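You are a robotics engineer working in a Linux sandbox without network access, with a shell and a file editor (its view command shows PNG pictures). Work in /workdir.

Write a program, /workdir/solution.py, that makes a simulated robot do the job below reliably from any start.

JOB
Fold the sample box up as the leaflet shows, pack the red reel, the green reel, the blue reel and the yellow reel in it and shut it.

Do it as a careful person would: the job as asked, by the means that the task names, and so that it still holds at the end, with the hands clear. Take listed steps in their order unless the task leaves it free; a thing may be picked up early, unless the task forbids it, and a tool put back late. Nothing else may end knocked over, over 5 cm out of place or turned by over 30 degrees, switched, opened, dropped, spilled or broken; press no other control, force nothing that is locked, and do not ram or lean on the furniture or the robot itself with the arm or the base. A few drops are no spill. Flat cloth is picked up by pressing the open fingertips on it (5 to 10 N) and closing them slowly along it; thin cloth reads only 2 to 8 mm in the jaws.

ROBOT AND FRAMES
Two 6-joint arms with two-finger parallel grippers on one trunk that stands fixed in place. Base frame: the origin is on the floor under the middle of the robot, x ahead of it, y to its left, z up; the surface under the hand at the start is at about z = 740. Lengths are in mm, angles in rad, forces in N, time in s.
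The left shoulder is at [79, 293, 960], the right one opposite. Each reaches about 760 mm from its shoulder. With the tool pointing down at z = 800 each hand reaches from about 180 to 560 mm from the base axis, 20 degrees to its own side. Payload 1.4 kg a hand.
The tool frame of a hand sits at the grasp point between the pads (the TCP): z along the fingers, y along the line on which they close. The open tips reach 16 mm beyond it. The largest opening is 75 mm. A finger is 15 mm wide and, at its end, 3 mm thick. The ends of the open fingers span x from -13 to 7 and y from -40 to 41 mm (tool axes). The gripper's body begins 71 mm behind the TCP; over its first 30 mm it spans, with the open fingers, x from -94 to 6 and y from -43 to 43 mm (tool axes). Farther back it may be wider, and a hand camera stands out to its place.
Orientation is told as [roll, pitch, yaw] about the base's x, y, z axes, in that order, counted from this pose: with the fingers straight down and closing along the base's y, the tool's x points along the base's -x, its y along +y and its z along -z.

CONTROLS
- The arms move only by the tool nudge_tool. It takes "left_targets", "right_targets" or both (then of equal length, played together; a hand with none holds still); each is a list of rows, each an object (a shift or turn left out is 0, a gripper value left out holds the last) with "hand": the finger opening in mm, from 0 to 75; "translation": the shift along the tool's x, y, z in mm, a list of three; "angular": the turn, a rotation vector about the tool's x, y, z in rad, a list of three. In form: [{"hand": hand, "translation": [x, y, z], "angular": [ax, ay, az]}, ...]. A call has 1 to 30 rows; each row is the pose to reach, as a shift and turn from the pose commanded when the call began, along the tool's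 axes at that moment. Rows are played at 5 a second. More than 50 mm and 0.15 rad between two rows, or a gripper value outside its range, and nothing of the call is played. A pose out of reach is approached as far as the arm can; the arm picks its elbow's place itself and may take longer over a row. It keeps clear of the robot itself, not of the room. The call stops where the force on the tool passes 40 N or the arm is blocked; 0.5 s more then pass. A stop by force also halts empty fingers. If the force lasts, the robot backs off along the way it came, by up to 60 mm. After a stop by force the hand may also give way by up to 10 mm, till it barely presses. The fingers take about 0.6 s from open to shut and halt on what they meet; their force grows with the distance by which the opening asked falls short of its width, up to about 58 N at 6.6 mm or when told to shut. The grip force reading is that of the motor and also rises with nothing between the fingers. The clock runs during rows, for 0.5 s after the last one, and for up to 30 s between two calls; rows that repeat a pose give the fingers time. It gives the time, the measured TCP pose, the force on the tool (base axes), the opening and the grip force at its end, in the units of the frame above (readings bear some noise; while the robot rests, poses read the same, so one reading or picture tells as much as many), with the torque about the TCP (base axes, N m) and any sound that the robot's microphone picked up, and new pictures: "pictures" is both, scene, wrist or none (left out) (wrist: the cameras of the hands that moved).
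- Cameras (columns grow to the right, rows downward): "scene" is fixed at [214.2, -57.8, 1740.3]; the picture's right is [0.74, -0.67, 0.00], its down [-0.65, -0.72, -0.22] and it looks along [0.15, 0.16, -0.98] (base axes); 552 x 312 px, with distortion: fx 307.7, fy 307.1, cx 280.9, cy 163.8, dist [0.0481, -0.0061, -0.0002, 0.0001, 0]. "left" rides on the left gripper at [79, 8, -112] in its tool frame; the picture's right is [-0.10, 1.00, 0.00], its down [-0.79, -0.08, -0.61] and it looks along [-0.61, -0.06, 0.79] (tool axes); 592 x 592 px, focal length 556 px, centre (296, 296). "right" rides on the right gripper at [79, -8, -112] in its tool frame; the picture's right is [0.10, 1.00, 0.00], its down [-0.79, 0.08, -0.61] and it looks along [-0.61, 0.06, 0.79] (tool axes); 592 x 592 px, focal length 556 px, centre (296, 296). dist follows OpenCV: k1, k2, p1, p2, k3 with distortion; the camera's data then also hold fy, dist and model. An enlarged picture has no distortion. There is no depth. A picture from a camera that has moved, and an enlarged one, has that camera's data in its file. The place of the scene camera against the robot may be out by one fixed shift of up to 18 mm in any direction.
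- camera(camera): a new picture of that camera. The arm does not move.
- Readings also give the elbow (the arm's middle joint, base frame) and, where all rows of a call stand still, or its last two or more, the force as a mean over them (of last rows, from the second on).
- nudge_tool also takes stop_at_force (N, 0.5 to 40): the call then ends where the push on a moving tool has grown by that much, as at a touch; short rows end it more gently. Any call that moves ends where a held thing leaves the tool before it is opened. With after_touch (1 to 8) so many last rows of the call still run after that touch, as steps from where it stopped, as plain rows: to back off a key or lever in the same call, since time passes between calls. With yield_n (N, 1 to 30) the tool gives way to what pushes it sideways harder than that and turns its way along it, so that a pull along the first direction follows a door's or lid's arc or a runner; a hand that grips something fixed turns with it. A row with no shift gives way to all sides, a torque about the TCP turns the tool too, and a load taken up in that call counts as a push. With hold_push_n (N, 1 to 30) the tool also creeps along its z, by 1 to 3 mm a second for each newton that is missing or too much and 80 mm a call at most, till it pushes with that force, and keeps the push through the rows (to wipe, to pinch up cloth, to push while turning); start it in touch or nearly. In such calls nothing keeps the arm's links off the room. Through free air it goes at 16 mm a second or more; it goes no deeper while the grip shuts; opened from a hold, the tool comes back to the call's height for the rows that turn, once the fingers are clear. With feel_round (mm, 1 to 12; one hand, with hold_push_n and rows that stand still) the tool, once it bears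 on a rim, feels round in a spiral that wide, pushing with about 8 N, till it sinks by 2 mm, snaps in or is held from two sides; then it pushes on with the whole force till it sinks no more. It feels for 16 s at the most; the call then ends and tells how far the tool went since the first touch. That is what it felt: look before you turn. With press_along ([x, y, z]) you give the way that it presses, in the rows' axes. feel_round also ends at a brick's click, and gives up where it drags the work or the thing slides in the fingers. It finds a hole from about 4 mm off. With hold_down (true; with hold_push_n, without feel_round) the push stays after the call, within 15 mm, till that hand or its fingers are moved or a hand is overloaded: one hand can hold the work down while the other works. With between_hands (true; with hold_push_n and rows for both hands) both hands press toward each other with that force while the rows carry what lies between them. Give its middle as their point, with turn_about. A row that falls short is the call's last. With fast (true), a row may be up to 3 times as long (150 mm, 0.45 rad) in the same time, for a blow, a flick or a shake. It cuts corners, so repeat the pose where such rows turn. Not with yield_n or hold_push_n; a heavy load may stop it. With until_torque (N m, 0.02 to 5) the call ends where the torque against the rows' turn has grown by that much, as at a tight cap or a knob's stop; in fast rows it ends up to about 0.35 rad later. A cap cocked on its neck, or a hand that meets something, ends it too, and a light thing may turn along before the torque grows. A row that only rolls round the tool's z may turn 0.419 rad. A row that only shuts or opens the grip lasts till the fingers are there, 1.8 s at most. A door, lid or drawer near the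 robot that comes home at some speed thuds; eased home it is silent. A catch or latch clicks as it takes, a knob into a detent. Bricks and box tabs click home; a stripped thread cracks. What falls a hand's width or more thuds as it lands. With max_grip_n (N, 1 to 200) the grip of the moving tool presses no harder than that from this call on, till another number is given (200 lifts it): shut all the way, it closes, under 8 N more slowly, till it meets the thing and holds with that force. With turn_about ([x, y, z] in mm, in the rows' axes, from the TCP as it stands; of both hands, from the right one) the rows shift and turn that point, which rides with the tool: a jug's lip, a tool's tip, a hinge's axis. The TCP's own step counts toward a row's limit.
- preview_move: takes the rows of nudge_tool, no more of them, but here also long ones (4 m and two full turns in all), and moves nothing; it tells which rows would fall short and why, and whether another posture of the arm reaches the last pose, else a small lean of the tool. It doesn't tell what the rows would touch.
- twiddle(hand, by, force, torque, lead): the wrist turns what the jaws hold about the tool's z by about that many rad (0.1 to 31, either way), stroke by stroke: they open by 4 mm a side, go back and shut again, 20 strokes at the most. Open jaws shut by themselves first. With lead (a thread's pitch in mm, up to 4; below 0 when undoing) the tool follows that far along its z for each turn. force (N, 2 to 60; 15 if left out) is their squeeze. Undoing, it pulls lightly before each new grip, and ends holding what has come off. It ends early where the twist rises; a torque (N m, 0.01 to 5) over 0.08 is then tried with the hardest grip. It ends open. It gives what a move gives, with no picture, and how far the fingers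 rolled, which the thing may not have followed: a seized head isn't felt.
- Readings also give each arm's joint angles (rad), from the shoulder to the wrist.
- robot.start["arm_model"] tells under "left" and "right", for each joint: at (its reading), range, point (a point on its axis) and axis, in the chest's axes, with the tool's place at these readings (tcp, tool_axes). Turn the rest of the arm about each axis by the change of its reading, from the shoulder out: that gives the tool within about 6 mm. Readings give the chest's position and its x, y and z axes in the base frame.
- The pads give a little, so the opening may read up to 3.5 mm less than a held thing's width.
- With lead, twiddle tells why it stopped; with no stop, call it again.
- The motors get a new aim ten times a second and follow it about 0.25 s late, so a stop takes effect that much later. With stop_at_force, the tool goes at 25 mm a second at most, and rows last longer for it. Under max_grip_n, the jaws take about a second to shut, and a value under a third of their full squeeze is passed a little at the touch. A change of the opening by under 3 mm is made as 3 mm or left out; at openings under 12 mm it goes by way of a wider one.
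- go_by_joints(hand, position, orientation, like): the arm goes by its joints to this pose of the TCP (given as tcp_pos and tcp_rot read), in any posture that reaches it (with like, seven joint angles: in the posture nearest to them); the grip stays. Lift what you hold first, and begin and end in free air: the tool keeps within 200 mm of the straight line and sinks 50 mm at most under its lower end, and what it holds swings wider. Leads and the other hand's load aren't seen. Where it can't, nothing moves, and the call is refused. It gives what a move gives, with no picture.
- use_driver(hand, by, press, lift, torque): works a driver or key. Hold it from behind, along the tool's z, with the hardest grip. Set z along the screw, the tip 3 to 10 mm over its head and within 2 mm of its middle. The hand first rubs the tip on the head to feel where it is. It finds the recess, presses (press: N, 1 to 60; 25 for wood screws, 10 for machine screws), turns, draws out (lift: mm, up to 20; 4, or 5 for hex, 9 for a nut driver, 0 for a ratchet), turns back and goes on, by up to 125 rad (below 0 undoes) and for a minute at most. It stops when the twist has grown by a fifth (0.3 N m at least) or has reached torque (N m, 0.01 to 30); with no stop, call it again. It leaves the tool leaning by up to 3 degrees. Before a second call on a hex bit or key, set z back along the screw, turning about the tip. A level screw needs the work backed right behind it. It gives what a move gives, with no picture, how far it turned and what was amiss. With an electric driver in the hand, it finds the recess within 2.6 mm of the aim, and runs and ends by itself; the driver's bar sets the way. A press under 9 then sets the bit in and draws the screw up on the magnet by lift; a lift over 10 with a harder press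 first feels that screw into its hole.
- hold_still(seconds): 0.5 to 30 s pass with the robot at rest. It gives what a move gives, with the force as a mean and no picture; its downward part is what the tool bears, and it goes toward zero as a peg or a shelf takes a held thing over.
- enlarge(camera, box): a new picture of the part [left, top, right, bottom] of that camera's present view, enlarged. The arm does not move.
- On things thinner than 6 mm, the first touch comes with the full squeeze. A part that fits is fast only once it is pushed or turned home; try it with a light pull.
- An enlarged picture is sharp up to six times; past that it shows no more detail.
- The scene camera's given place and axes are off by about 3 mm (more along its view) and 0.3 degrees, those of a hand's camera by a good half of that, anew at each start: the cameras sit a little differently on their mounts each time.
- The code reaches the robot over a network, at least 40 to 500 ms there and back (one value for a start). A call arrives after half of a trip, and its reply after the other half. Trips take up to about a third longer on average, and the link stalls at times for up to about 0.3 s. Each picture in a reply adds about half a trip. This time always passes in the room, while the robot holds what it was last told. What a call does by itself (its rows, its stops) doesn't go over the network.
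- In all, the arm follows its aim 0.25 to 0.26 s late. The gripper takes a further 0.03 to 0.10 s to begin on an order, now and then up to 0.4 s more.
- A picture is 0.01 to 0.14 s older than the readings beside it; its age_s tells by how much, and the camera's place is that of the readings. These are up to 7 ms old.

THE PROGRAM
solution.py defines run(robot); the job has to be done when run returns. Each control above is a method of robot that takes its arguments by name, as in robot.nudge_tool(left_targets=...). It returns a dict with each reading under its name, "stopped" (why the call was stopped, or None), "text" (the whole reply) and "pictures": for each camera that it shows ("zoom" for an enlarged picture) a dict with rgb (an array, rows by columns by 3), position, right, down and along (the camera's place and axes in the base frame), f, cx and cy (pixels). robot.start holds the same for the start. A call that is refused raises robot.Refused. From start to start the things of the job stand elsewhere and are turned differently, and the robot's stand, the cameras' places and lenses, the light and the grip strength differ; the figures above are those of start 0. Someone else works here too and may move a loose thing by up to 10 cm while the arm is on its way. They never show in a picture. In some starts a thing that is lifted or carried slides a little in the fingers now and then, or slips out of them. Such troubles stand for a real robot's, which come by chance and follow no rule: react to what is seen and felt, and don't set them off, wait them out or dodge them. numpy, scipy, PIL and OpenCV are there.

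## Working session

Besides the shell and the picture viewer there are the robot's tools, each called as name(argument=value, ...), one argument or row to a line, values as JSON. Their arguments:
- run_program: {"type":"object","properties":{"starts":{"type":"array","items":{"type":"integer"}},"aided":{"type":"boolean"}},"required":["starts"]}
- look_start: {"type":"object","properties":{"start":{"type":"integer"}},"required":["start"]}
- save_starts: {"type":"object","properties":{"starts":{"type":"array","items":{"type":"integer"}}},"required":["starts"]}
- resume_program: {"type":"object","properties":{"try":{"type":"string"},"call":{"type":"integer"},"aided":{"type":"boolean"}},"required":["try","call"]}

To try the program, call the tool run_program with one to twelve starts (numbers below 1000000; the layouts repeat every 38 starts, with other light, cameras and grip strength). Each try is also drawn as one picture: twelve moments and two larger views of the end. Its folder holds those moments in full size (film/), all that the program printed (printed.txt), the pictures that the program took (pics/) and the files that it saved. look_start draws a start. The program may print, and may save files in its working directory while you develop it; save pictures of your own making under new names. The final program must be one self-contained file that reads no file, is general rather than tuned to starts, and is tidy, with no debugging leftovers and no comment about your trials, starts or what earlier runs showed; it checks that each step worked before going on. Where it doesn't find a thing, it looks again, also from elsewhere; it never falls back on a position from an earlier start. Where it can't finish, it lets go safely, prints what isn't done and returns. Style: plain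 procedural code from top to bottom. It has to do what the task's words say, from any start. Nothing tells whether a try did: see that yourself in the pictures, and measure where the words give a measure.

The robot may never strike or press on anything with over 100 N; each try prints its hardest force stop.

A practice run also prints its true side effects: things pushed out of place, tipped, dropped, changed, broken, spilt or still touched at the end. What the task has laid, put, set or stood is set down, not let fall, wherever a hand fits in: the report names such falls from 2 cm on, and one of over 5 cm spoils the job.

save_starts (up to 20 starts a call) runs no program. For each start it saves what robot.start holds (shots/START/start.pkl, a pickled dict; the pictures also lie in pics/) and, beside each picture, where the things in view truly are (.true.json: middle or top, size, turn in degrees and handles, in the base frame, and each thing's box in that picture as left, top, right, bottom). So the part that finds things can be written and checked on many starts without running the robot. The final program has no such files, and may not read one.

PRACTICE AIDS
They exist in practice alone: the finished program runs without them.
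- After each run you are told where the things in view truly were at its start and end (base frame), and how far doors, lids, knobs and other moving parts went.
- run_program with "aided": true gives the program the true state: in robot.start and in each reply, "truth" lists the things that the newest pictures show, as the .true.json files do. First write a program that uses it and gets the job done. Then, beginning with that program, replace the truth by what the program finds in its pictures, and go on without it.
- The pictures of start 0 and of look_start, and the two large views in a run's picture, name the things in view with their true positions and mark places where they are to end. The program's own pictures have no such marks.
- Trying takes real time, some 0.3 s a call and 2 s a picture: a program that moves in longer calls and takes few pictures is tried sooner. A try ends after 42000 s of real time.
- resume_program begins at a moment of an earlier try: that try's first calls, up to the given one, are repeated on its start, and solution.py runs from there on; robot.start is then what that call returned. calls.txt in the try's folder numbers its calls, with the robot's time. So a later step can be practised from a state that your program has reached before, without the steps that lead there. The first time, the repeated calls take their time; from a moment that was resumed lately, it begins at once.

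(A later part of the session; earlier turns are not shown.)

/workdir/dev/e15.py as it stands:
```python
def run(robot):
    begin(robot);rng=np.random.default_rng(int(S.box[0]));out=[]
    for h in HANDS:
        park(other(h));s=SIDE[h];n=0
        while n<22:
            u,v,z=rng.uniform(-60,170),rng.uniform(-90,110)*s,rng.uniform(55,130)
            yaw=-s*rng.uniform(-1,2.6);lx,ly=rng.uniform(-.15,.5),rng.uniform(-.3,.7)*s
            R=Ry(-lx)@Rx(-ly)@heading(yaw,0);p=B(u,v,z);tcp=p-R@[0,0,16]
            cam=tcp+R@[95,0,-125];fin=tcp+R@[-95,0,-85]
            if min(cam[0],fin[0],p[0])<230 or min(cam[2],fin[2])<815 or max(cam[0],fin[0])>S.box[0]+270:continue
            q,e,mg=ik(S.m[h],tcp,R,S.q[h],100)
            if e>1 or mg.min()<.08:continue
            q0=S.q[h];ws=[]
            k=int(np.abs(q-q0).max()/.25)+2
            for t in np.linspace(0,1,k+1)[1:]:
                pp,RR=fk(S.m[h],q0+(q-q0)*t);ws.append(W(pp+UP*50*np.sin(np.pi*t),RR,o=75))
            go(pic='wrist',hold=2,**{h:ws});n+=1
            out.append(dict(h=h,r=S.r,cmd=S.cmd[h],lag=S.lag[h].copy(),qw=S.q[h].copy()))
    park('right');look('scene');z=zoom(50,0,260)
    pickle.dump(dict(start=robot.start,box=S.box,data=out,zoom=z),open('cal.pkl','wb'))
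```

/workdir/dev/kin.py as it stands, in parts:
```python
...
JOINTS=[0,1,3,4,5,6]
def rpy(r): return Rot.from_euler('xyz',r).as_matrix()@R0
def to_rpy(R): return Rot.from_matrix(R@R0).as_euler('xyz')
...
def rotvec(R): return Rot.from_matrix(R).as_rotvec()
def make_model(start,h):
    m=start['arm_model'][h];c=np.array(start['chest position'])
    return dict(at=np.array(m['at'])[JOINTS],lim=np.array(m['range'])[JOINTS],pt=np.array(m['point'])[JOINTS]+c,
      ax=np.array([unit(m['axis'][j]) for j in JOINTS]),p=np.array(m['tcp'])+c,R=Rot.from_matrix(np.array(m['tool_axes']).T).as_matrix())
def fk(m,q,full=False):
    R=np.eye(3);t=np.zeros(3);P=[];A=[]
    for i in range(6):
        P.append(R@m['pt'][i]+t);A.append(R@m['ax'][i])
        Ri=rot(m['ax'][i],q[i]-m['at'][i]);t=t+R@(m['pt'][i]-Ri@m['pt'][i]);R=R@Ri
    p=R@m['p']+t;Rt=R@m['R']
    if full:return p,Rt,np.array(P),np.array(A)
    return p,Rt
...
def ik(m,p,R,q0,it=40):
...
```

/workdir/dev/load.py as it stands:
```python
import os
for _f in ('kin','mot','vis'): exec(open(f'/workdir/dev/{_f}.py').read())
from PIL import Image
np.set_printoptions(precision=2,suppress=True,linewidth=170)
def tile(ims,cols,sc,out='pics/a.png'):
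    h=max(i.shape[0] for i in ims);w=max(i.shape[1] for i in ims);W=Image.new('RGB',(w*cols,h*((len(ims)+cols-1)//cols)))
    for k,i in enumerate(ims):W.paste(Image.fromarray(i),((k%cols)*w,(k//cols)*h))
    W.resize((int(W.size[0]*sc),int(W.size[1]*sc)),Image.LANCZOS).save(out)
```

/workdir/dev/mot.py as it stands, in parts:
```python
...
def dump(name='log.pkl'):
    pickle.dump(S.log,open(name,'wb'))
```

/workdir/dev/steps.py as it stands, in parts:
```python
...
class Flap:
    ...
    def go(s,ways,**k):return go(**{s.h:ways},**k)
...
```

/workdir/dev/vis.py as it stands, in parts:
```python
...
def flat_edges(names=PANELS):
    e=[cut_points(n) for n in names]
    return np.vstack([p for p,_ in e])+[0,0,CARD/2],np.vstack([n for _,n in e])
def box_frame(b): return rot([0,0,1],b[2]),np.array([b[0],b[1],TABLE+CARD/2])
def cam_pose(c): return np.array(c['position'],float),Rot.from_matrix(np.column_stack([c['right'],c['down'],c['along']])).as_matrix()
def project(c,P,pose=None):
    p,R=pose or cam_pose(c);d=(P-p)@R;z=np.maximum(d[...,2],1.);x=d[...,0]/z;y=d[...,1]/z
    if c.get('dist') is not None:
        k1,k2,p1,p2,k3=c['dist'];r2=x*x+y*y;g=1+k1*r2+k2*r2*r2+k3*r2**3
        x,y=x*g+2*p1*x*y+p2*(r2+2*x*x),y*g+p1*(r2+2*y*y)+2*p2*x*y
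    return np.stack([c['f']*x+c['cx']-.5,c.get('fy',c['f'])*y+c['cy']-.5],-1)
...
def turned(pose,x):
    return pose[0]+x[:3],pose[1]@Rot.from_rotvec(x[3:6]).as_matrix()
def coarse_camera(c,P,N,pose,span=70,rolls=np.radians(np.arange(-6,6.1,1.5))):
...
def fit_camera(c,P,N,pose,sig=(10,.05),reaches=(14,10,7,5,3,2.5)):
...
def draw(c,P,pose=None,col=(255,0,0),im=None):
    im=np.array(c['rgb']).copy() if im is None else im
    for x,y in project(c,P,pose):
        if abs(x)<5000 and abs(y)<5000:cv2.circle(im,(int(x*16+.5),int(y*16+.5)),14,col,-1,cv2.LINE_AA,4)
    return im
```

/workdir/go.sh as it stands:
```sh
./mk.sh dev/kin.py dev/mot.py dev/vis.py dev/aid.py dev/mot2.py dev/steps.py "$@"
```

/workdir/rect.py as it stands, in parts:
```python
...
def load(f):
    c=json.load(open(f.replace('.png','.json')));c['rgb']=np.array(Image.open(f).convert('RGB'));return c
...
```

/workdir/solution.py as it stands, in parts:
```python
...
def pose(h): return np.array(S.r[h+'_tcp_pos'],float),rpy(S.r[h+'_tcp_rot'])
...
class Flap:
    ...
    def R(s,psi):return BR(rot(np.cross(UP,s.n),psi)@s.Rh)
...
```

run_program(
  starts=[18,7,3],
  aided=true,
)

```text
start 18: the program crashed; ended at 4 s after 5 calls; force stops 0; side effects: none; picture: runs/034_start18/film.png
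truly, at the start (base frame, mm): sample box middle [363.0, 3.0, 741.0], turned -93.0 degrees; reel middle [473.0, 238.0, 754.0], turned 73.0 degrees; sample box inside top [364.0, 3.0, 743.0], turned -93.0 degrees; reel middle [388.0, 265.0, 754.0], turned 73.0 degrees; reel middle [500.0, -299.0, 754.0], turned 54.0 degrees; reel middle [426.0, -247.0, 754.0], turned 54.0 degrees; sample box left front ear middle [272.0, 114.0, 741.0], turned to -0.0 degrees (shut 90.0, open 0.0); sample box right side middle [356.0, -103.0, 741.0], turned to -0.0 degrees (shut 90.0, open 0.0); sample box left side middle [369.0, 108.0, 741.0], turned to -0.0 degrees (shut 90.0, open 0.0); sample box right front ear middle [259.0, -97.0, 741.0], turned to -0.0 degrees (shut 90.0, open 0.0); sample box front wall middle [267.0, 8.0, 741.0], turned to -0.0 degrees (shut 90.0, open 0.0); sample box wall top middle [240.0, 10.0, 741.0], turned to -0.0 degrees (shut 90.0, open 0.0); sample box inner wall middle [213.0, 12.0, 741.0], turned to 0.0 degrees (shut 90.0, open 0.0); sample box right back ear middle [451.0, -108.0, 741.0], turned to 0.0 degrees (shut 90.0, open 0.0); sample box left back ear middle [464.0, 102.0, 741.0], turned to 0.0 degrees (shut 90.0, open 0.0); sample box back wall middle [458.0, -3.0, 741.0], turned to -0.0 degrees (shut 90.0, open 0.0)
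truly, at the end (base frame, mm): sample box middle [363.0, 3.0, 741.0], turned -93.0 degrees; reel middle [473.0, 238.0, 754.0], turned 73.0 degrees; sample box inside top [364.0, 3.0, 743.0], turned -93.0 degrees; reel middle [388.0, 265.0, 754.0], turned 73.0 degrees; reel middle [500.0, -299.0, 754.0], turned 54.0 degrees; reel middle [426.0, -247.0, 754.0], turned 54.0 degrees; sample box left front ear middle [272.0, 114.0, 741.0], turned to -0.0 degrees (shut 90.0, open 0.0); sample box left side middle [369.0, 108.0, 741.0], turned to -0.0 degrees (shut 90.0, open 0.0); sample box front wall middle [267.0, 8.0, 741.0], turned to -0.0 degrees (shut 90.0, open 0.0); sample box wall top middle [240.0, 10.0, 741.0], turned to -0.0 degrees (shut 90.0, open 0.0); sample box inner wall middle [213.0, 12.0, 741.0], turned to 0.0 degrees (shut 90.0, open 0.0); sample box left back ear middle [464.0, 102.0, 741.0], turned to 0.0 degrees (shut 90.0, open 0.0); sample box right front ear middle [259.0, -97.0, 741.0], turned to -0.0 degrees (shut 90.0, open 0.0); second sample tray middle [463.0, -273.0, 746.0], turned 54.0 degrees; sample box back wall middle [458.0, -3.0, 741.0], turned to -0.0 degrees (shut 90.0, open 0.0); sample box right side middle [356.0, -103.0, 741.0], turned to -0.0 degrees (shut 90.0, open 0.0)
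truly, parts that move: sample box left front ear turns from 90 (shut) to 0 (open) degrees: -0 at the start, -0 to -0 on the way, -0 at the end; sample box right side turns from 90 (shut) to 0 (open) degrees: -0 at the start, -0 to -0 on the way, -0 at the end; sample box left side turns from 90 (shut) to 0 (open) degrees: -0 at the start, -0 to -0 on the way, -0 at the end; sample box right front ear turns from 90 (shut) to 0 (open) degrees: -0 at the start, -0 to -0 on the way, -0 at the end; sample box front wall turns from 90 (shut) to 0 (open) degrees: -0 at the start, -0 to -0 on the way, -0 at the end; sample box wall top turns from 90 (shut) to 0 (open) degrees: -0 at the start, -0 to -0 on the way, -0 at the end; sample box inner wall turns from 90 (shut) to 0 (open) degrees: 0 at the start, 0 to 0 on the way, 0 at the end; sample box right back ear turns from 90 (shut) to 0 (open) degrees: 0 at the start, 0 to 0 on the way, 0 at the end
Traceback (most recent call last):
  File "solution.py", line 362, in run
    q,e,mg=ik(S.m[h],tcp,R,S.q[h],100)
                           ~~~^^^
KeyError: 'left'

start 7: the program crashed; ended at 4 s after 5 calls; force stops 0; side effects: none; picture: runs/034_start7/film.png
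truly, at the start (base frame, mm): sample box middle [306.0, -21.0, 741.0], turned -90.0 degrees; reel middle [336.0, 304.0, 754.0], turned 93.0 degrees; sample box inside top [307.0, -21.0, 743.0], turned -90.0 degrees; reel middle [246.0, 299.0, 754.0], turned 93.0 degrees; reel middle [303.0, -382.0, 754.0], turned -19.0 degrees; reel middle [332.0, -297.0, 754.0], turned -19.0 degrees; sample box left side middle [305.0, 85.0, 741.0], turned to -0.0 degrees (shut 90.0, open 0.0); sample box right back ear middle [401.0, -126.0, 741.0], turned to 0.0 degrees (shut 90.0, open 0.0); sample box right side middle [306.0, -126.0, 741.0], turned to -0.0 degrees (shut 90.0, open 0.0); sample box left back ear middle [400.0, 85.0, 741.0], turned to 0.0 degrees (shut 90.0, open 0.0); sample box left front ear middle [207.0, 84.0, 741.0], turned to -0.0 degrees (shut 90.0, open 0.0); sample box back wall middle [401.0, -20.0, 741.0], turned to -0.0 degrees (shut 90.0, open 0.0); sample box right lid wing middle [495.0, -115.0, 741.0], turned to 0.0 degrees (shut 90.0, open 0.0); sample box right front ear middle [209.0, -127.0, 741.0], turned to -0.0 degrees (shut 90.0, open 0.0); sample box front wall middle [210.0, -21.0, 741.0], turned to -0.0 degrees (shut 90.0, open 0.0); second sample tray middle [318.0, -340.0, 746.0], turned -19.0 degrees
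truly, at the end (base frame, mm): sample box middle [306.0, -21.0, 741.0], turned -90.0 degrees; reel middle [336.0, 304.0, 754.0], turned 93.0 degrees; sample box inside top [307.0, -21.0, 743.0], turned -90.0 degrees; reel middle [246.0, 299.0, 754.0], turned 93.0 degrees; reel middle [303.0, -382.0, 754.0], turned -19.0 degrees; reel middle [332.0, -297.0, 754.0], turned -19.0 degrees; second sample tray middle [318.0, -340.0, 746.0], turned -19.0 degrees; sample box left side middle [305.0, 85.0, 741.0], turned to -0.0 degrees (shut 90.0, open 0.0); sample box left back ear middle [400.0, 85.0, 741.0], turned to 0.0 degrees (shut 90.0, open 0.0); sample box left front ear middle [207.0, 84.0, 741.0], turned to -0.0 degrees (shut 90.0, open 0.0); sample box right side middle [306.0, -126.0, 741.0], turned to -0.0 degrees (shut 90.0, open 0.0); sample box right front ear middle [209.0, -127.0, 741.0], turned to -0.0 degrees (shut 90.0, open 0.0); sample box back wall middle [401.0, -20.0, 741.0], turned to -0.0 degrees (shut 90.0, open 0.0); sample box front wall middle [210.0, -21.0, 741.0], turned to -0.0 degrees (shut 90.0, open 0.0); sample box wall top middle [182.0, -22.0, 741.0], turned to -0.0 degrees (shut 90.0, open 0.0); sample box left lid wing middle [494.0, 75.0, 741.0], turned to 0.0 degrees (shut 90.0, open 0.0)
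truly, parts that move: sample box left side turns from 90 (shut) to 0 (open) degrees: -0 at the start, -0 to -0 on the way, -0 at the end; sample box right back ear turns from 90 (shut) to 0 (open) degrees: 0 at the start, 0 to 0 on the way, 0 at the end; sample box right side turns from 90 (shut) to 0 (open) degrees: -0 at the start, -0 to -0 on the way, -0 at the end; sample box left back ear turns from 90 (shut) to 0 (open) degrees: 0 at the start, 0 to 0 on the way, 0 at the end; sample box left front ear turns from 90 (shut) to 0 (open) degrees: -0 at the start, -0 to -0 on the way, -0 at the end; sample box back wall turns from 90 (shut) to 0 (open) degrees: -0 at the start, -0 to -0 on the way, -0 at the end; sample box right lid wing turns from 90 (shut) to 0 (open) degrees: 0 at the start, 0 to 0 on the way, 0 at the end; sample box right front ear turns from 90 (shut) to 0 (open) degrees: -0 at the start, -0 to -0 on the way, -0 at the end
Traceback (most recent call last):
  File "solution.py", line 362, in run
    q,e,mg=ik(S.m[h],tcp,R,S.q[h],100)
                           ~~~^^^
KeyError: 'left'

start 3: the program crashed; ended at 4 s after 5 calls; force stops 0; side effects: none; picture: runs/034_start3/film.png
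truly, at the start (base frame, mm): sample box middle [421.0, 24.0, 741.0], turned -106.0 degrees; reel middle [497.0, 382.0, 754.0], turned -3.0 degrees; sample box inside top [423.0, 24.0, 743.0], turned -106.0 degrees; reel middle [502.0, 472.0, 754.0], turned -3.0 degrees; reel middle [479.0, -225.0, 754.0], turned -111.0 degrees; reel middle [563.0, -257.0, 754.0], turned -111.0 degrees; sample box right front ear middle [298.0, -50.0, 741.0], turned to -0.0 degrees (shut 90.0, open 0.0); sample box right side middle [392.0, -77.0, 741.0], turned to -0.0 degrees (shut 90.0, open 0.0); sample box left front ear middle [357.0, 153.0, 741.0], turned to -0.0 degrees (shut 90.0, open 0.0); sample box front wall middle [329.0, 51.0, 741.0], turned to -0.0 degrees (shut 90.0, open 0.0); sample box right back ear middle [483.0, -104.0, 741.0], turned to 0.0 degrees (shut 90.0, open 0.0); sample box wall top middle [303.0, 59.0, 741.0], turned to -0.0 degrees (shut 90.0, open 0.0); sample box inner wall middle [277.0, 66.0, 741.0], turned to 0.0 degrees (shut 90.0, open 0.0); sample box left side middle [451.0, 126.0, 741.0], turned to -0.0 degrees (shut 90.0, open 0.0); sample box back wall middle [513.0, -3.0, 741.0], turned to -0.0 degrees (shut 90.0, open 0.0); second sample tray middle [521.0, -241.0, 746.0], turned -111.0 degrees
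truly, at the end (base frame, mm): sample box middle [421.0, 24.0, 741.0], turned -106.0 degrees; reel middle [497.0, 382.0, 754.0], turned -3.0 degrees; sample box inside top [423.0, 24.0, 743.0], turned -106.0 degrees; reel middle [502.0, 472.0, 754.0], turned -3.0 degrees; reel middle [479.0, -225.0, 754.0], turned -111.0 degrees; reel middle [563.0, -257.0, 754.0], turned -111.0 degrees; sample box left front ear middle [357.0, 153.0, 741.0], turned to -0.0 degrees (shut 90.0, open 0.0); sample box inner wall middle [277.0, 66.0, 741.0], turned to 0.0 degrees (shut 90.0, open 0.0); sample box wall top middle [303.0, 59.0, 741.0], turned to -0.0 degrees (shut 90.0, open 0.0); sample box left side middle [451.0, 126.0, 741.0], turned to -0.0 degrees (shut 90.0, open 0.0); sample box front wall middle [329.0, 51.0, 741.0], turned to -0.0 degrees (shut 90.0, open 0.0); sample box right front ear middle [298.0, -50.0, 741.0], turned to -0.0 degrees (shut 90.0, open 0.0); sample box right side middle [392.0, -77.0, 741.0], turned to -0.0 degrees (shut 90.0, open 0.0); second sample tray middle [521.0, -241.0, 746.0], turned -111.0 degrees; sample box right back ear middle [483.0, -104.0, 741.0], turned to 0.0 degrees (shut 90.0, open 0.0); sample box left back ear middle [542.0, 99.0, 741.0], turned to 0.0 degrees (shut 90.0, open 0.0)
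truly, parts that move: sample box right front ear turns from 90 (shut) to 0 (open) degrees: -0 at the start, -0 to -0 on the way, -0 at the end; sample box right side turns from 90 (shut) to 0 (open) degrees: -0 at the start, -0 to -0 on the way, -0 at the end; sample box left front ear turns from 90 (shut) to 0 (open) degrees: -0 at the start, -0 to -0 on the way, -0 at the end; sample box front wall turns from 90 (shut) to 0 (open) degrees: -0 at the start, -0 to -0 on the way, -0 at the end; sample box right back ear turns from 90 (shut) to 0 (open) degrees: 0 at the start, 0 to 0 on the way, 0 at the end; sample box wall top turns from 90 (shut) to 0 (open) degrees: -0 at the start, -0 to -0 on the way, -0 at the end; sample box inner wall turns from 90 (shut) to 0 (open) degrees: 0 at the start, 0 to 0 on the way, 0 at the end; sample box left side turns from 90 (shut) to 0 (open) degrees: -0 at the start, -0 to -0 on the way, -0 at the end
Traceback (most recent call last):
  File "solution.py", line 362, in run
    q,e,mg=ik(S.m[h],tcp,R,S.q[h],100)
                           ~~~^^^
KeyError: 'left'
```

```bash
cd /workdir; cat > dev/mock.py <<'E'
import sys,pickle,json,runpy,numpy as np,os
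sys.path.insert(0,'/workdir/dev')
exec(open('/workdir/dev/kin.py').read())
class Refused(Exception):pass
class Mock:
    Refused=Refused
    def __init__(s,n):
        s.start=pickle.load(open(f'/workdir/shots/{n}/start.pkl','rb'));s.r=dict(s.start);s.m={h:make_model(s.start,h) for h in('left','right')}
        s.truth=json.load(open(f'/workdir/shots/{n}/pics/000_scene.true.json'))['things'];s.start['truth']=s.truth;s.n=0
        s.pose={h:(np.array(s.r[h+'_tcp_pos']),rpy(s.r[h+'_tcp_rot'])) for h in s.m}
        s.q={h:ik(s.m[h],*s.pose[h],np.array(s.r[h+'_joint angles'])[JOINTS])[0] for h in s.m}
    def out(s,pics=()):
        s.n+=1;r=dict(s.r,truth=s.truth,stopped=None,text='',pictures={k:s.start['pictures'].get(k,s.start['pictures']['scene']) for k in pics})
        for h in s.m:
            q=np.zeros(7);q[JOINTS]=s.q[h];r[h+'_joint angles']=q.tolist();r[h+'_tcp_pos']=s.pose[h][0].tolist();r[h+'_tcp_rot']=to_rpy(s.pose[h][1]).tolist()
        s.r=r;return r
    def nudge_tool(s,**a):
        hs=[h for h in s.m if h+'_targets' in a]
        for h in hs:
            rows=a[h+'_targets'];assert 1<=len(rows)<=30;p0,R=s.pose[h];last=s.pose[h];bad=set()
            for w in rows:
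                p=p0+R@w.get('translation',[0,0,0]);Rn=R@Rot.from_rotvec(w.get('angular',[0,0,0])).as_matrix()
                assert np.linalg.norm(p-last[0])<=50 and np.linalg.norm(rotvec(last[1].T@Rn))<=.15,'long row';last=p,Rn
                s.q[h],e,mg=ik(s.m[h],p,Rn,s.q[h])
                if e>1 or mg.min()<0:bad.add(f'limit j{mg.argmin()}' if mg.min()<0 else 'reach')
                o=w.get('hand',s.r[h+'_opening']);assert 0<=o<=75;s.r[h+'_opening']=o;c=max(43,o/2+30)
                P=np.array([[x,y,z] for x in(-94,6) for y in(-c,c) for z in(-71,-101)]+[[x,y,z] for x in(75,100) for y in(-20,20) for z in(-110,-130)]+[[0,y,16] for y in(-o/2-3,o/2+3)])@Rn.T+p
                if ((P[:,0]<160)&(P[:,2]>780)&(P[:,2]<850)).any():bad.add('platform')
            if bad:print('   MOCK',s.n,h,bad,p.round())
            s.pose[h]=last
        k=a.get('pictures');return s.out({'wrist':hs,'both':hs+['scene'],'scene':['scene']}.get(k,()))
    def go_by_joints(s,hand,position,orientation,like=None):
        s.pose[hand]=np.array(position),rpy(orientation);s.q[hand]=ik(s.m[hand],*s.pose[hand],s.q[hand],200)[0];return s.out()
    def camera(s,camera):return s.out([camera])
    def enlarge(s,camera,box):return s.out(['zoom'])
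    def hold_still(s,seconds):return s.out()
    def preview_move(s,**a):return s.out()
os.makedirs('/tmp/mock',exist_ok=True);os.chdir('/tmp/mock')
g=runpy.run_path('/workdir/solution.py');G=g['run'].__globals__
for k in('locate','state','angles'):
    if k in G:G[k]=lambda *a,**k:None
m=Mock(int(sys.argv[1]));g['run'](m);print('mock ok',m.n,'calls')
E
sed -i 's/q,e,mg=ik(S.m\[h\],tcp,R,S.q\[h\],100)/q,e,mg=ik(S.m[h],tcp,R,S.q.setdefault(h,joints(h)),100)/' dev/e15.py; sh go.sh dev/e15.py; for s in 18 7 3; do python3 dev/mock.py $s; done
```

```text
  UNREACHABLE left [456.  39. 905.] 0.32531193644156997 [ 2.53  0.85  0.21 -0.13  1.41  1.51]
  UNREACHABLE left [454.  33. 893.] 0.015450224027451727 [ 2.49  0.91  0.36 -0.04  1.49  1.45]
  UNREACHABLE left [451.  26. 882.] 0.005100885470727926 [ 2.45  0.91  0.4  -0.    1.5   1.39]
   MOCK 8 left {'limit j3'} [445.  12. 833.]
mock ok 55 calls
  UNREACHABLE right [537.  35. 869.] 1.4337770695279914 [2.57 0.69 0.14 0.37 1.05 1.55]
  UNREACHABLE right [536.  33. 870.] 2.0467514775082236 [2.57 0.69 0.13 0.35 1.05 1.63]
  UNREACHABLE right [535.  30. 872.] 2.4357560484984333 [2.57 0.69 0.12 0.33 1.05 1.71]
  UNREACHABLE right [535.  28. 873.] 3.1649517312258695 [2.57 0.69 0.12 0.32 1.05 1.78]
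  UNREACHABLE right [534.  26. 874.] 3.66044183635654 [2.57 0.71 0.13 0.32 1.05 1.86]
  UNREACHABLE right [534.  24. 875.] 3.8641873313926 [2.56 0.71 0.13 0.31 1.05 1.93]
  UNREACHABLE right [534.  22. 875.] 4.333292315466224 [2.56 0.72 0.14 0.31 1.05 2.01]
  UNREACHABLE right [534.  20. 876.] 4.527247295017446 [2.56 0.72 0.14 0.31 1.05 2.03]
  UNREACHABLE right [535.  18. 876.] 4.449068970660164 [2.56 0.73 0.14 0.3  1.05 1.96]
  UNREACHABLE right [535.  17. 875.] 4.584123582680036 [2.56 0.73 0.14 0.29 1.04 1.88]
  UNREACHABLE right [536.  15. 875.] 4.4588148801821035 [2.56 0.73 0.14 0.29 1.04 1.81]
  UNREACHABLE right [537.  14. 875.] 4.072564104501453 [2.55 0.73 0.14 0.28 1.04 1.73]
  UNREACHABLE right [538.  13. 874.] 3.8430128645796913 [2.55 0.73 0.13 0.28 1.04 1.65]
  UNREACHABLE right [540.  12. 873.] 3.3636950574726825 [2.55 0.72 0.12 0.27 1.04 1.58]
  UNREACHABLE right [541.  11. 872.] 2.643876084676549 [2.55 0.72 0.11 0.26 1.04 1.5 ]
  UNREACHABLE right [542.  10. 870.] 2.088642058237383 [2.55 0.72 0.12 0.26 1.04 1.43]
  UNREACHABLE right [544.  10. 869.] 1.3662207368314512 [2.54 0.73 0.14 0.27 1.04 1.35]
mock ok 59 callsTraceback (most recent call last):
  File "/workdir/dev/mock.py", line 42, in <module>
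    m=Mock(int(sys.argv[1]));g['run'](m);print('mock ok',m.n,'calls')
                             ~~~~~~~~^^^
  File "/workdir/solution.py", line 355, in run
    park(other(h));s=SIDE[h];n=0
    ~~~~^^^^^^^^^^
  File "/workdir/solution.py", line 301, in park
    go(**{h:[W([p[0],p[1],max(p[2],850)],w['R']),W([270,SIDE[h]*290,920],heading(-SIDE[h]*.3,0))]})
    ~~^^^^^^^^^^^^^^^^^^^^^^^^^^^^^^^^^^^^^^^^^^^^^^^^^^^^^^^^^^^^^^^^^^^^^^^^^^^^^^^^^^^^^^^^^^^^^
  File "/workdir/solution.py", line 266, in go
    S.r=S.robot.nudge_tool(**a);S.log.append((dict(S.cmd),S.r))
        ~~~~~~~~~~~~~~~~~~^^^^^
  File "/workdir/dev/mock.py", line 26, in nudge_tool
    o=w.get('hand',s.r[h+'_opening']);assert 0<=o<=75;s.r[h+'_opening']=o;c=max(43,o/2+30)
                                             ^^^^^^^^
AssertionError
```

```bash
cd /workdir; sed -i "s/assert 0<=o<=75;/assert 0<=w.get('hand',0)<=75;/" dev/mock.py; sed -i 's/pp+UP\*50\*np.sin(np.pi\*t)/pp/; s/mg.min()<.08/mg.min()<.15/' dev/e15.py; python3 - <<'E'
s=open('/workdir/dev/e15.py').read()
s=s.replace("            go(pic=","            if min(min(w['p'][2]-45,(w['p']+w['R']@[95,0,-125])[2]-60,(w['p']+w['R']@[-95,0,-85])[2]-60) for w in ws)<740 or min((w['p']+w['R']@d)[0] for w in ws for d in([95,0,-125],[-95,0,-85]))<200:continue\n            go(pic=")
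open('/workdir/dev/e15.py','w').write(s)
E
sh go.sh dev/e15.py; for s in 18 3; do python3 dev/mock.py $s | tail -4; done
```

```text
mock ok 56 calls
mock ok 59 calls
```

run_program(
  starts=[18,3],
  aided=true,
)

```text
start 18: the program ran to its end; ended at 199 s after 56 calls; force stops 0; side effects: none; picture: runs/035_start18/film.png
truly, at the start (base frame, mm): sample box middle [363.0, 3.0, 741.0], turned -93.0 degrees; reel middle [473.0, 238.0, 754.0], turned 73.0 degrees; sample box inside top [364.0, 3.0, 743.0], turned -93.0 degrees; reel middle [388.0, 265.0, 754.0], turned 73.0 degrees; reel middle [500.0, -299.0, 754.0], turned 54.0 degrees; reel middle [426.0, -247.0, 754.0], turned 54.0 degrees; sample box left front ear middle [272.0, 114.0, 741.0], turned to -0.0 degrees (shut 90.0, open 0.0); sample box right side middle [356.0, -103.0, 741.0], turned to -0.0 degrees (shut 90.0, open 0.0); sample box left side middle [369.0, 108.0, 741.0], turned to -0.0 degrees (shut 90.0, open 0.0); sample box right front ear middle [259.0, -97.0, 741.0], turned to -0.0 degrees (shut 90.0, open 0.0); sample box front wall middle [267.0, 8.0, 741.0], turned to -0.0 degrees (shut 90.0, open 0.0); sample box wall top middle [240.0, 10.0, 741.0], turned to -0.0 degrees (shut 90.0, open 0.0); sample box inner wall middle [213.0, 12.0, 741.0], turned to 0.0 degrees (shut 90.0, open 0.0); sample box right back ear middle [451.0, -108.0, 741.0], turned to 0.0 degrees (shut 90.0, open 0.0); sample box left back ear middle [464.0, 102.0, 741.0], turned to 0.0 degrees (shut 90.0, open 0.0); sample box back wall middle [458.0, -3.0, 741.0], turned to -0.0 degrees (shut 90.0, open 0.0)
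truly, at the end (base frame, mm): sample box middle [363.0, 3.0, 741.0], turned -93.0 degrees; reel middle [473.0, 238.0, 754.0], turned 73.0 degrees; sample box inside top [364.0, 3.0, 743.0], turned -93.0 degrees; reel middle [388.0, 265.0, 754.0], turned 73.0 degrees; reel middle [500.0, -299.0, 754.0], turned 54.0 degrees; reel middle [426.0, -247.0, 754.0], turned 54.0 degrees; first sample tray middle [430.0, 251.0, 746.0], turned 73.0 degrees; sample box left front ear middle [272.0, 114.0, 741.0], turned to -0.0 degrees (shut 90.0, open 0.0); sample box right front ear middle [259.0, -97.0, 741.0], turned to -0.0 degrees (shut 90.0, open 0.0); second sample tray middle [463.0, -273.0, 746.0], turned 54.0 degrees; sample box right side middle [356.0, -103.0, 741.0], turned to -0.0 degrees (shut 90.0, open 0.0); sample box left side middle [369.0, 108.0, 741.0], turned to -0.0 degrees (shut 90.0, open 0.0); sample box right back ear middle [451.0, -108.0, 741.0], turned to 0.0 degrees (shut 90.0, open 0.0); sample box left back ear middle [464.0, 102.0, 741.0], turned to 0.0 degrees (shut 90.0, open 0.0); sample box front wall middle [267.0, 8.0, 741.0], turned to -0.0 degrees (shut 90.0, open 0.0); sample box wall top middle [240.0, 10.0, 741.0], turned to -0.0 degrees (shut 90.0, open 0.0)
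truly, parts that move: sample box left front ear turns from 90 (shut) to 0 (open) degrees: -0 at the start, -0 to -0 on the way, -0 at the end; sample box right side turns from 90 (shut) to 0 (open) degrees: -0 at the start, -0 to -0 on the way, -0 at the end; sample box left side turns from 90 (shut) to 0 (open) degrees: -0 at the start, -0 to -0 on the way, -0 at the end; sample box right front ear turns from 90 (shut) to 0 (open) degrees: -0 at the start, -0 to -0 on the way, -0 at the end; sample box front wall turns from 90 (shut) to 0 (open) degrees: -0 at the start, -0 to -0 on the way, -0 at the end; sample box wall top turns from 90 (shut) to 0 (open) degrees: -0 at the start, -0 to -0 on the way, -0 at the end; sample box inner wall turns from 90 (shut) to 0 (open) degrees: 0 at the start, 0 to 0 on the way, 0 at the end; sample box right back ear turns from 90 (shut) to 0 (open) degrees: 0 at the start, 0 to 0 on the way, 0 at the end

start 3: the program ran to its end; ended at 209 s after 59 calls; force stops 0; side effects: none; picture: runs/035_start3/film.png
truly, at the start (base frame, mm): sample box middle [421.0, 24.0, 741.0], turned -106.0 degrees; reel middle [497.0, 382.0, 754.0], turned -3.0 degrees; sample box inside top [423.0, 24.0, 743.0], turned -106.0 degrees; reel middle [502.0, 472.0, 754.0], turned -3.0 degrees; reel middle [479.0, -225.0, 754.0], turned -111.0 degrees; reel middle [563.0, -257.0, 754.0], turned -111.0 degrees; sample box right front ear middle [298.0, -50.0, 741.0], turned to -0.0 degrees (shut 90.0, open 0.0); sample box right side middle [392.0, -77.0, 741.0], turned to -0.0 degrees (shut 90.0, open 0.0); sample box left front ear middle [357.0, 153.0, 741.0], turned to -0.0 degrees (shut 90.0, open 0.0); sample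 box front wall middle [329.0, 51.0, 741.0], turned to -0.0 degrees (shut 90.0, open 0.0); sample box right back ear middle [483.0, -104.0, 741.0], turned to 0.0 degrees (shut 90.0, open 0.0); sample box wall top middle [303.0, 59.0, 741.0], turned to -0.0 degrees (shut 90.0, open 0.0); sample box inner wall middle [277.0, 66.0, 741.0], turned to 0.0 degrees (shut 90.0, open 0.0); sample box left side middle [451.0, 126.0, 741.0], turned to -0.0 degrees (shut 90.0, open 0.0); sample box back wall middle [513.0, -3.0, 741.0], turned to -0.0 degrees (shut 90.0, open 0.0); second sample tray middle [521.0, -241.0, 746.0], turned -111.0 degrees
truly, at the end (base frame, mm): sample box middle [421.0, 24.0, 741.0], turned -106.0 degrees; reel middle [497.0, 382.0, 754.0], turned -3.0 degrees; sample box inside top [423.0, 24.0, 743.0], turned -106.0 degrees; reel middle [502.0, 472.0, 754.0], turned -3.0 degrees; reel middle [479.0, -225.0, 754.0], turned -111.0 degrees; reel middle [563.0, -257.0, 754.0], turned -111.0 degrees; sample box left front ear middle [357.0, 153.0, 741.0], turned to -0.0 degrees (shut 90.0, open 0.0); sample box inner wall middle [277.0, 66.0, 741.0], turned to 0.0 degrees (shut 90.0, open 0.0); sample box wall top middle [303.0, 59.0, 741.0], turned to -0.0 degrees (shut 90.0, open 0.0); sample box right front ear middle [298.0, -50.0, 741.0], turned to -0.0 degrees (shut 90.0, open 0.0); sample box right side middle [392.0, -77.0, 741.0], turned to -0.0 degrees (shut 90.0, open 0.0); sample box front wall middle [329.0, 51.0, 741.0], turned to -0.0 degrees (shut 90.0, open 0.0); sample box left side middle [451.0, 126.0, 741.0], turned to -0.0 degrees (shut 90.0, open 0.0); second sample tray middle [521.0, -241.0, 746.0], turned -111.0 degrees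; first sample tray middle [500.0, 427.0, 746.0], turned -3.0 degrees; sample box right back ear middle [483.0, -104.0, 741.0], turned to 0.0 degrees (shut 90.0, open 0.0)
truly, parts that move: sample box right front ear turns from 90 (shut) to 0 (open) degrees: -0 at the start, -0 to -0 on the way, -0 at the end; sample box right side turns from 90 (shut) to 0 (open) degrees: -0 at the start, -0 to -0 on the way, -0 at the end; sample box left front ear turns from 90 (shut) to 0 (open) degrees: -0 at the start, -0 to -0 on the way, -0 at the end; sample box front wall turns from 90 (shut) to 0 (open) degrees: -0 at the start, -0 to -0 on the way, -0 at the end; sample box right back ear turns from 90 (shut) to 0 (open) degrees: 0 at the start, 0 to 0 on the way, 0 at the end; sample box wall top turns from 90 (shut) to 0 (open) degrees: -0 at the start, -0 to -0 on the way, -0 at the end; sample box inner wall turns from 90 (shut) to 0 (open) degrees: 0 at the start, 0 to 0 on the way, 0 at the end; sample box left side turns from 90 (shut) to 0 (open) degrees: -0 at the start, -0 to -0 on the way, -0 at the end
```

```bash
cd /workdir; cat > dev/t11.py <<'E'
exec(open('/workdir/dev/load.py').read())
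import pickle,sys
out=[]
for run in sys.argv[1:]:
    C=pickle.load(open(f'runs/{run}/cal.pkl','rb'));Rb,tb=box_frame(C['box']);P0,N0=flat_edges();P=P0@Rb.T+tb;N=N0@Rb.T;ims=[]
    for d in C['data']:
        h=d['h'];c=d['r']['pictures'][h];p0=cam_pose(c);m=make_model(C['start'],h)
        p2,i=fit_camera(c,P,N,coarse_camera(c,P,N,p0))
        q=np.array(d['r'][h+'_joint angles'])[JOINTS];tp=np.array(d['r'][h+'_tcp_pos']);D=p2[1]@p0[1].T;dp=p2[0]+D@(tp-p0[0])-tp
        cam={k:v for k,v in c.items() if k!='rgb'}
        out.append(dict(run=run,h=h,m=m,q=q,cam=cam,P=P0[i['k']],t=i['t'][i['k']],n=i['nn'][i['k']],w=i['w'][i['k']],box=C['box'],lag=d['lag'],qw=d['qw'],cmd=d['cmd'],tp=tp,tR=rpy(d['r'][h+'_tcp_rot']),good=i['n'],seen=i['seen'],dp=dp,dr=rotvec(D)))
        if len(ims)<12 and len(out)%4==0:ims.append(draw(c,P,p2))
        print(run[-2:],h[0],i['n'],i['seen'],dp.round(0).astype(int),np.degrees(rotvec(D)).round(1),end=' | ' if len(out)%3 else '\n')
pickle.dump(out,open('dev/cal1.pkl','wb'));tile(ims,4,.6)
E
python3 dev/t11.py 035_start18 035_start3
```

```text
18 l 85 87 [-3 -3  3] [-1.  -1.8 -1. ] | 18 l 129 138 [-1 -4  1] [-1.1 -2.6 -1. ] | 18 l 97 101 [1 1 2] [-1.5 -2.1 -1.4]
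18 l 34 39 [-15   0   4] [-1.9  2.1 -6. ] | 18 l 128 147 [-1 -5  1] [-1.  -2.7 -1.1] | 18 l 132 156 [-3 -8 -3] [-0.9 -0.5 -0.9]
18 l 108 130 [-4 -8 -3] [-1.5 -0.5 -1.2] | 18 l 204 244 [-4 -7  8] [-0.8 -2.8 -1. ] | 18 l 125 135 [-3  0  3] [-0.9 -3.  -1. ]
18 l 133 138 [ -4 -10  -6] [-0.9 -0.8 -0.6] | 18 l 155 168 [-1 -3  2] [-1.2 -2.6 -1.1] | 18 l 122 132 [-3 -5  2] [-1.  -1.7 -1.5]
18 l 135 135 [-2 -4 -2] [-1.4 -3.3 -0.6] | 18 l 135 143 [-2 -2  1] [-1.6 -3.  -0.8] | 18 l 254 267 [-2 -9  3] [-1.6 -2.7 -1.1]
18 l 169 197 [-2 -5  3] [-0.9 -1.7 -0.9] | 18 l 133 155 [-1 -3  2] [-1.3 -3.1 -0.9] | 18 l 176 208 [ 0 -2  2] [-1.4 -2.6 -0.8]
18 l 102 111 [-3 -1 -2] [-1.4 -3.4 -0.9] | 18 l 241 270 [-2 -5  5] [-1.1 -2.7 -0.8] | 18 l 91 92 [ -1 -10  -1] [-0.9 -0.8 -1.3]
18 l 186 197 [-1 -4  6] [-1.  -2.7 -1.6] | 18 r 114 154 [ 2 -4 -7] [-0.3  0.8 -0.1] | 18 r 105 113 [ 0  0 -4] [-0.3  0.6  0.7]
18 r 180 218 [ 0 -1 -3] [-0.1  0.4  0.8] | 18 r 118 151 [ 2  2 -2] [-0.  -0.2  0.5] | 18 r 138 152 [ 11 -10  -7] [0.7 1.5 1.4]
18 r 99 99 [ 1  0 -2] [0.  1.2 0.8] | 18 r 139 140 [ 2 -2 -4] [-0.2  0.5  0.4] | 18 r 120 230 [ 3 -4  8] [-1.9 -0.2  1.1]
18 r 176 177 [ 3 -3 -7] [0.1 0.8 0. ] | 18 r 176 212 [ 1  0 -3] [0.1 0.5 0.6] | 18 r 223 285 [1 0 0] [-0.5  0.3  0.9]
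18 r 214 260 [-1 -3 -2] [-0.1  0.3  0.5] | 18 r 116 118 [ 3 -3 -3] [-1.3  0.9  0.6] | 18 r 118 130 [ 2 -1 -3] [0.2 0.6 0.9]
18 r 108 132 [ 0 -3 -3] [0.2 0.4 0.8] | 18 r 193 217 [ 1 -2 -7] [-0.4  0.9  0.7] | 18 r 45 109 [-7 18 14] [-7.8 -1.2  3.6]
18 r 88 96 [ 2 -5 -4] [-0.2  0.6  0.8] | 18 r 138 215 [ 0 -5  2] [-1.6  0.5  0.5] | 18 r 182 197 [ 4 -3 -4] [0.2 1.3 0.7]
18 r 250 279 [ 3  0 -2] [-0.1  0.6  1.2] | 18 r 168 211 [ 1 -3 -7] [0.  0.9 0.1] | t3 l 169 178 [-4 -4  1] [-2.2 -2.6  0.9]
t3 l 236 277 [-1 -8 -2] [-2.6 -2.   0.9] | t3 l 204 229 [ -4 -11   3] [-2.6 -2.1  0.6] | t3 l 174 175 [ -5 -10   6] [-2.  -2.3  0.5]
t3 l 142 155 [-2 -8  5] [-1.5 -2.6  0.5] | t3 l 157 168 [ -5 -10   0] [-2.5 -1.7  0.9] | t3 l 124 141 [-6 -9  4] [-1.9 -2.4  0.7]
t3 l 203 226 [-4 -8  4] [-1.3 -2.8  0.7] | t3 l 243 281 [ 0 -6 -2] [-2.1 -2.5  1. ] | t3 l 132 132 [-4 -7  7] [-1.9 -2.5  1.3]
t3 l 190 196 [ -5 -11   3] [-2.  -2.4  0.7] | t3 l 191 194 [-5 -7  8] [-1.7 -2.6  0.6] | t3 l 240 288 [-1 -7  7] [-1.7 -2.6  0.7]
t3 l 178 185 [-4 -7  3] [-1.8 -2.7  1.3] | t3 l 124 131 [-4 -5  3] [-1.7 -2.4  0.9] | t3 l 89 103 [-5 -4  5] [-1.4 -2.2  1. ]
t3 l 43 105 [-5 -8 -2] [-2.  -1.6  0.8] | t3 l 173 214 [-3 -6  0] [-2.5 -2.5  0.7] | t3 l 85 94 [-2 -5  5] [-1.9 -1.3  0.1]
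t3 l 189 214 [ -3 -10  -3] [-2.8 -2.4  0.8] | t3 l 131 158 [-2 -7  0] [-2.4 -2.1  0.9] | t3 l 148 162 [-3 -9 -2] [-2.  -2.3  0.6]
t3 r 104 126 [ 0 -7 -4] [-1.8  2.3 -0.4] | t3 r 131 154 [ 3 -8 -5] [-2.   1.9 -0.1] | t3 r 107 110 [-4 -3 -6] [-1.2  2.7 -0.2]
t3 r 178 284 [ 1 -6 -1] [-1.4  2.8 -0.3] | t3 r 179 242 [ 1 -7 -2] [-1.5  3.1 -0.1] | t3 r 185 263 [-1 -8 -3] [-1.6  2.3 -0.4]
t3 r 162 209 [ 0 -6 -6] [-1.3  3.1 -0.1] | t3 r 130 140 [  2 -12  -4] [-2.1  2.  -0.2] | t3 r 119 131 [ 0 -7 -5] [-1.   2.7  0.1]
t3 r 162 179 [ 0 -8 -5] [-1.4  2.6 -0.4] | t3 r 209 342 [-3 -3 -6] [-1.4  2.9  0. ] | t3 r 140 145 [  3  -9 -11] [-1.8  3.  -0.2]
t3 r 95 130 [ -5 -12   0] [-3.9  2.8 -1.2] | t3 r 207 284 [ 1 -7 -3] [-1.9  2.3 -0.4] | t3 r 129 151 [ -3 -10  -5] [-3.8  2.1 -0.9]
t3 r 52 130 [ -7 -11 -11] [-7.9  2.  -2.7] | t3 r 126 147 [ -4 -10  -3] [-3.   2.8 -0.9] | t3 r 126 154 [-3 -5 -5] [-1.2  2.7  0.1]
t3 r 259 268 [ 4 -8 -3] [-2.   1.3 -0.4] | t3 r 140 165 [-1 -5 -2] [-1.4  2.9  0.1] | t3 r 104 164 [-2 -9 -8] [-1.9  2.7 -0.6]
t3 r 87 136 [  2 -10  -3] [-2.9  1.9 -0.2] | 
```

View /workdir/pics/a.png

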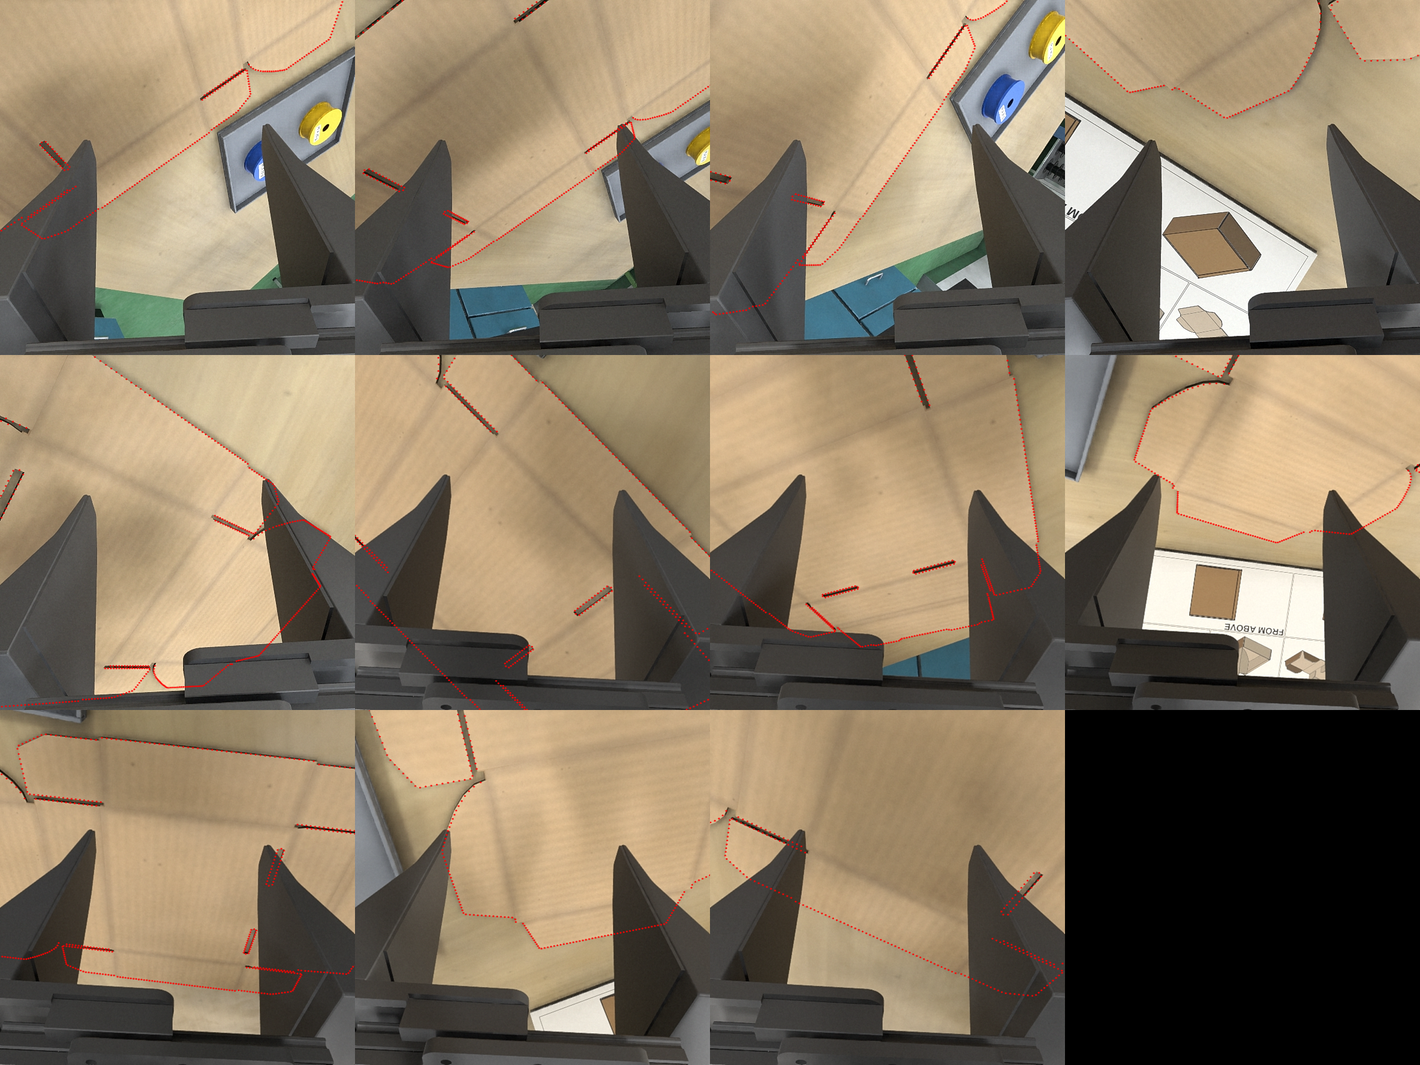

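```bash
cd /workdir; cat > dev/t12.py <<'E'
exec(open('/workdir/dev/load.py').read())
import pickle,sys
D=[d for d in pickle.load(open('dev/cal1.pkl','rb')) if d['good']>80 and d['good']>.72*d['seen']]
runs=sorted({d['run'] for d in D});keys=sorted({(d['run'],d['h']) for d in D})
for d in D:
    p,R,P,A=fk(d['m'],d['q'],True);d['J']=np.vstack([np.cross(A,d['tp']-P).T,A.T])
    tq=lambda x,j:np.cross(x-P[j],[0,0,-1.])@A[j]/1000
    com=p+R@[0,0,-110]
    d['g']=np.array([[tq(P[2],j)*(j<2),tq(P[4],j)*(j<4),tq(com,j)] for j in range(6)])
    d['s']=np.clip(d['lag']/np.array([4,13,11,10,8,8.])*1000,-1,1);d['p0']=cam_pose(d['cam'])
    d['P']=d['P'][::2];d['t']=d['t'][::2];d['n']=d['n'][::2];d['w']=d['w'][::2]
def model(x,d,use):
    i=keys.index((d['run'],d['h']));o=3*len(runs);a=x[o+12*i:o+12*i+12];G=x[o+12*len(keys):]
    dq=a[:6]+use[0]*(d['g']*G[:18].reshape(6,3)).sum(1)+use[1]*d['s']*G[18:24]+use[2]*G[24:30]*np.tanh(d['g'][:,2]/.01)+use[3]*G[30:36]*d['q']
    return dq,a[6:]
def res(x,use,per=False):
    out=[]
    for d in D:
        dq,mt=model(x,d,use);e=d['J']@dq;Dr=Rot.from_rotvec(e[3:]).as_matrix()
        ps=turned((d['tp']+e[:3]+Dr@(d['p0'][0]-d['tp']+d['tR']@mt[:3]),Dr@d['p0'][1]),np.r_[0,0,0,mt[3:]])
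        k=runs.index(d['run']);Rb,tb=box_frame(np.array(d['box'])+x[3*k:3*k+3])
        out.append(((project(d['cam'],d['P']@Rb.T+tb,ps)-d['t'])*d['n']).sum(1)*d['w'])
    return out if per else np.r_[np.concatenate(out),x/prior*3]
prior=np.r_[[.5,.5,.005]*len(runs),([.03]*6+[1.5]*3+[.003]*3)*len(keys),[.1]*18,[.01]*12,[.02]*6]
for use in((0,0,0,0),(1,0,0,0),(0,1,0,0),(1,1,0,0),(1,1,1,0),(1,1,1,1)):
    s=least_squares(res,np.zeros(len(prior)),args=(use,),loss='soft_l1',f_scale=2,x_scale=prior,max_nfev=12);x=s.x
    r=res(x,use,True);print(use,'median px',np.median([np.sqrt(np.mean(e**2)) for e in r]).round(2),np.percentile([np.sqrt(np.mean(e**2)) for e in r],90).round(2))
    G=x[-36:]*1000
    if use[1] and use[0]:print(G[:18].reshape(6,3).T.round(0),'\n',G[18:].reshape(3,6).round(1))
    if use==(1,1,1,0):
        for i,k in enumerate(keys):a=x[3*len(runs)+12*i:][:12];print(k,(a[:6]*1000).round(0),a[6:9].round(1),(a[9:]*1000).round(0))
        print(x[:3*len(runs)])
E
time python3 dev/t12.py
```

```text
(0, 0, 0, 0) median px 2.64 4.48
(1, 0, 0, 0) median px 1.77 3.05
(0, 1, 0, 0) median px 1.65 2.58
(1, 1, 0, 0) median px 1.32 2.13
[[   0.  235.    0.   -0.   -0.   -0.]
 [  -0. -197.  206.   77.    0.    0.]
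 [   0.   25.   -2.   -3.   74.   49.]] 
 [[-2.7 -1.  -0.6  0.  -0.7 -1.2]
 [ 0.   0.   0.   0.   0.   0. ]
 [ 0.   0.   0.   0.   0.   0. ]]
(1, 1, 1, 0) median px 1.24 2.04
[[   0.  242.   -0.    0.    0.   -0.]
 [   0. -194.  202.  114.   -0.    0.]
 [  -0.   15.   13.   11.  146.  140.]] 
 [[ -2.7  -0.7  -0.5  -0.1  -0.6  -1.1]
 [  0.   13.1 -10.9  -1.2  -2.4  -1.5]
 [  0.    0.    0.    0.    0.    0. ]]
('035_start18', 'left') [ 18.  13. -15. -68. -14. -26.] [-0.2 -0.1  0.1] [-3. -2. -1.]
('035_start18', 'right') [-23.  15.  -6. -26. -13.  -6.] [-3.2  0.5 -0.4] [ 2. -1. -1.]
('035_start3', 'left') [ 32.  21. -27. -76. -11.   7.] [-1.4  0.3 -0.8] [1. 1. 1.]
('035_start3', 'right') [-36.  33. -37.  30.  -3.   7.] [-1.  -0.6 -2.3] [-2. -0.  1.]
[ -1.67  -5.92  -0.03  -0.12 -11.84  -0.04]
(1, 1, 1, 1) median px 1.04 1.63
[[   0.  104.   -0.    0.    0.   -0.]
 [   0. -156.  142.  185.    0.   -0.]
 [  -0.   49. -103.  104.   47.   57.]] 
 [[ -2.6  -0.5  -0.1  -0.2  -0.8  -1.1]
 [ -0.   11.6  18.7  -1.   -0.8  -0.5]
 [ -8.   -7.9 -16.9  -2.8  -4.8   0.4]]
real	0m37.487s
user	0m49.918s
sys	0m0.172s
```

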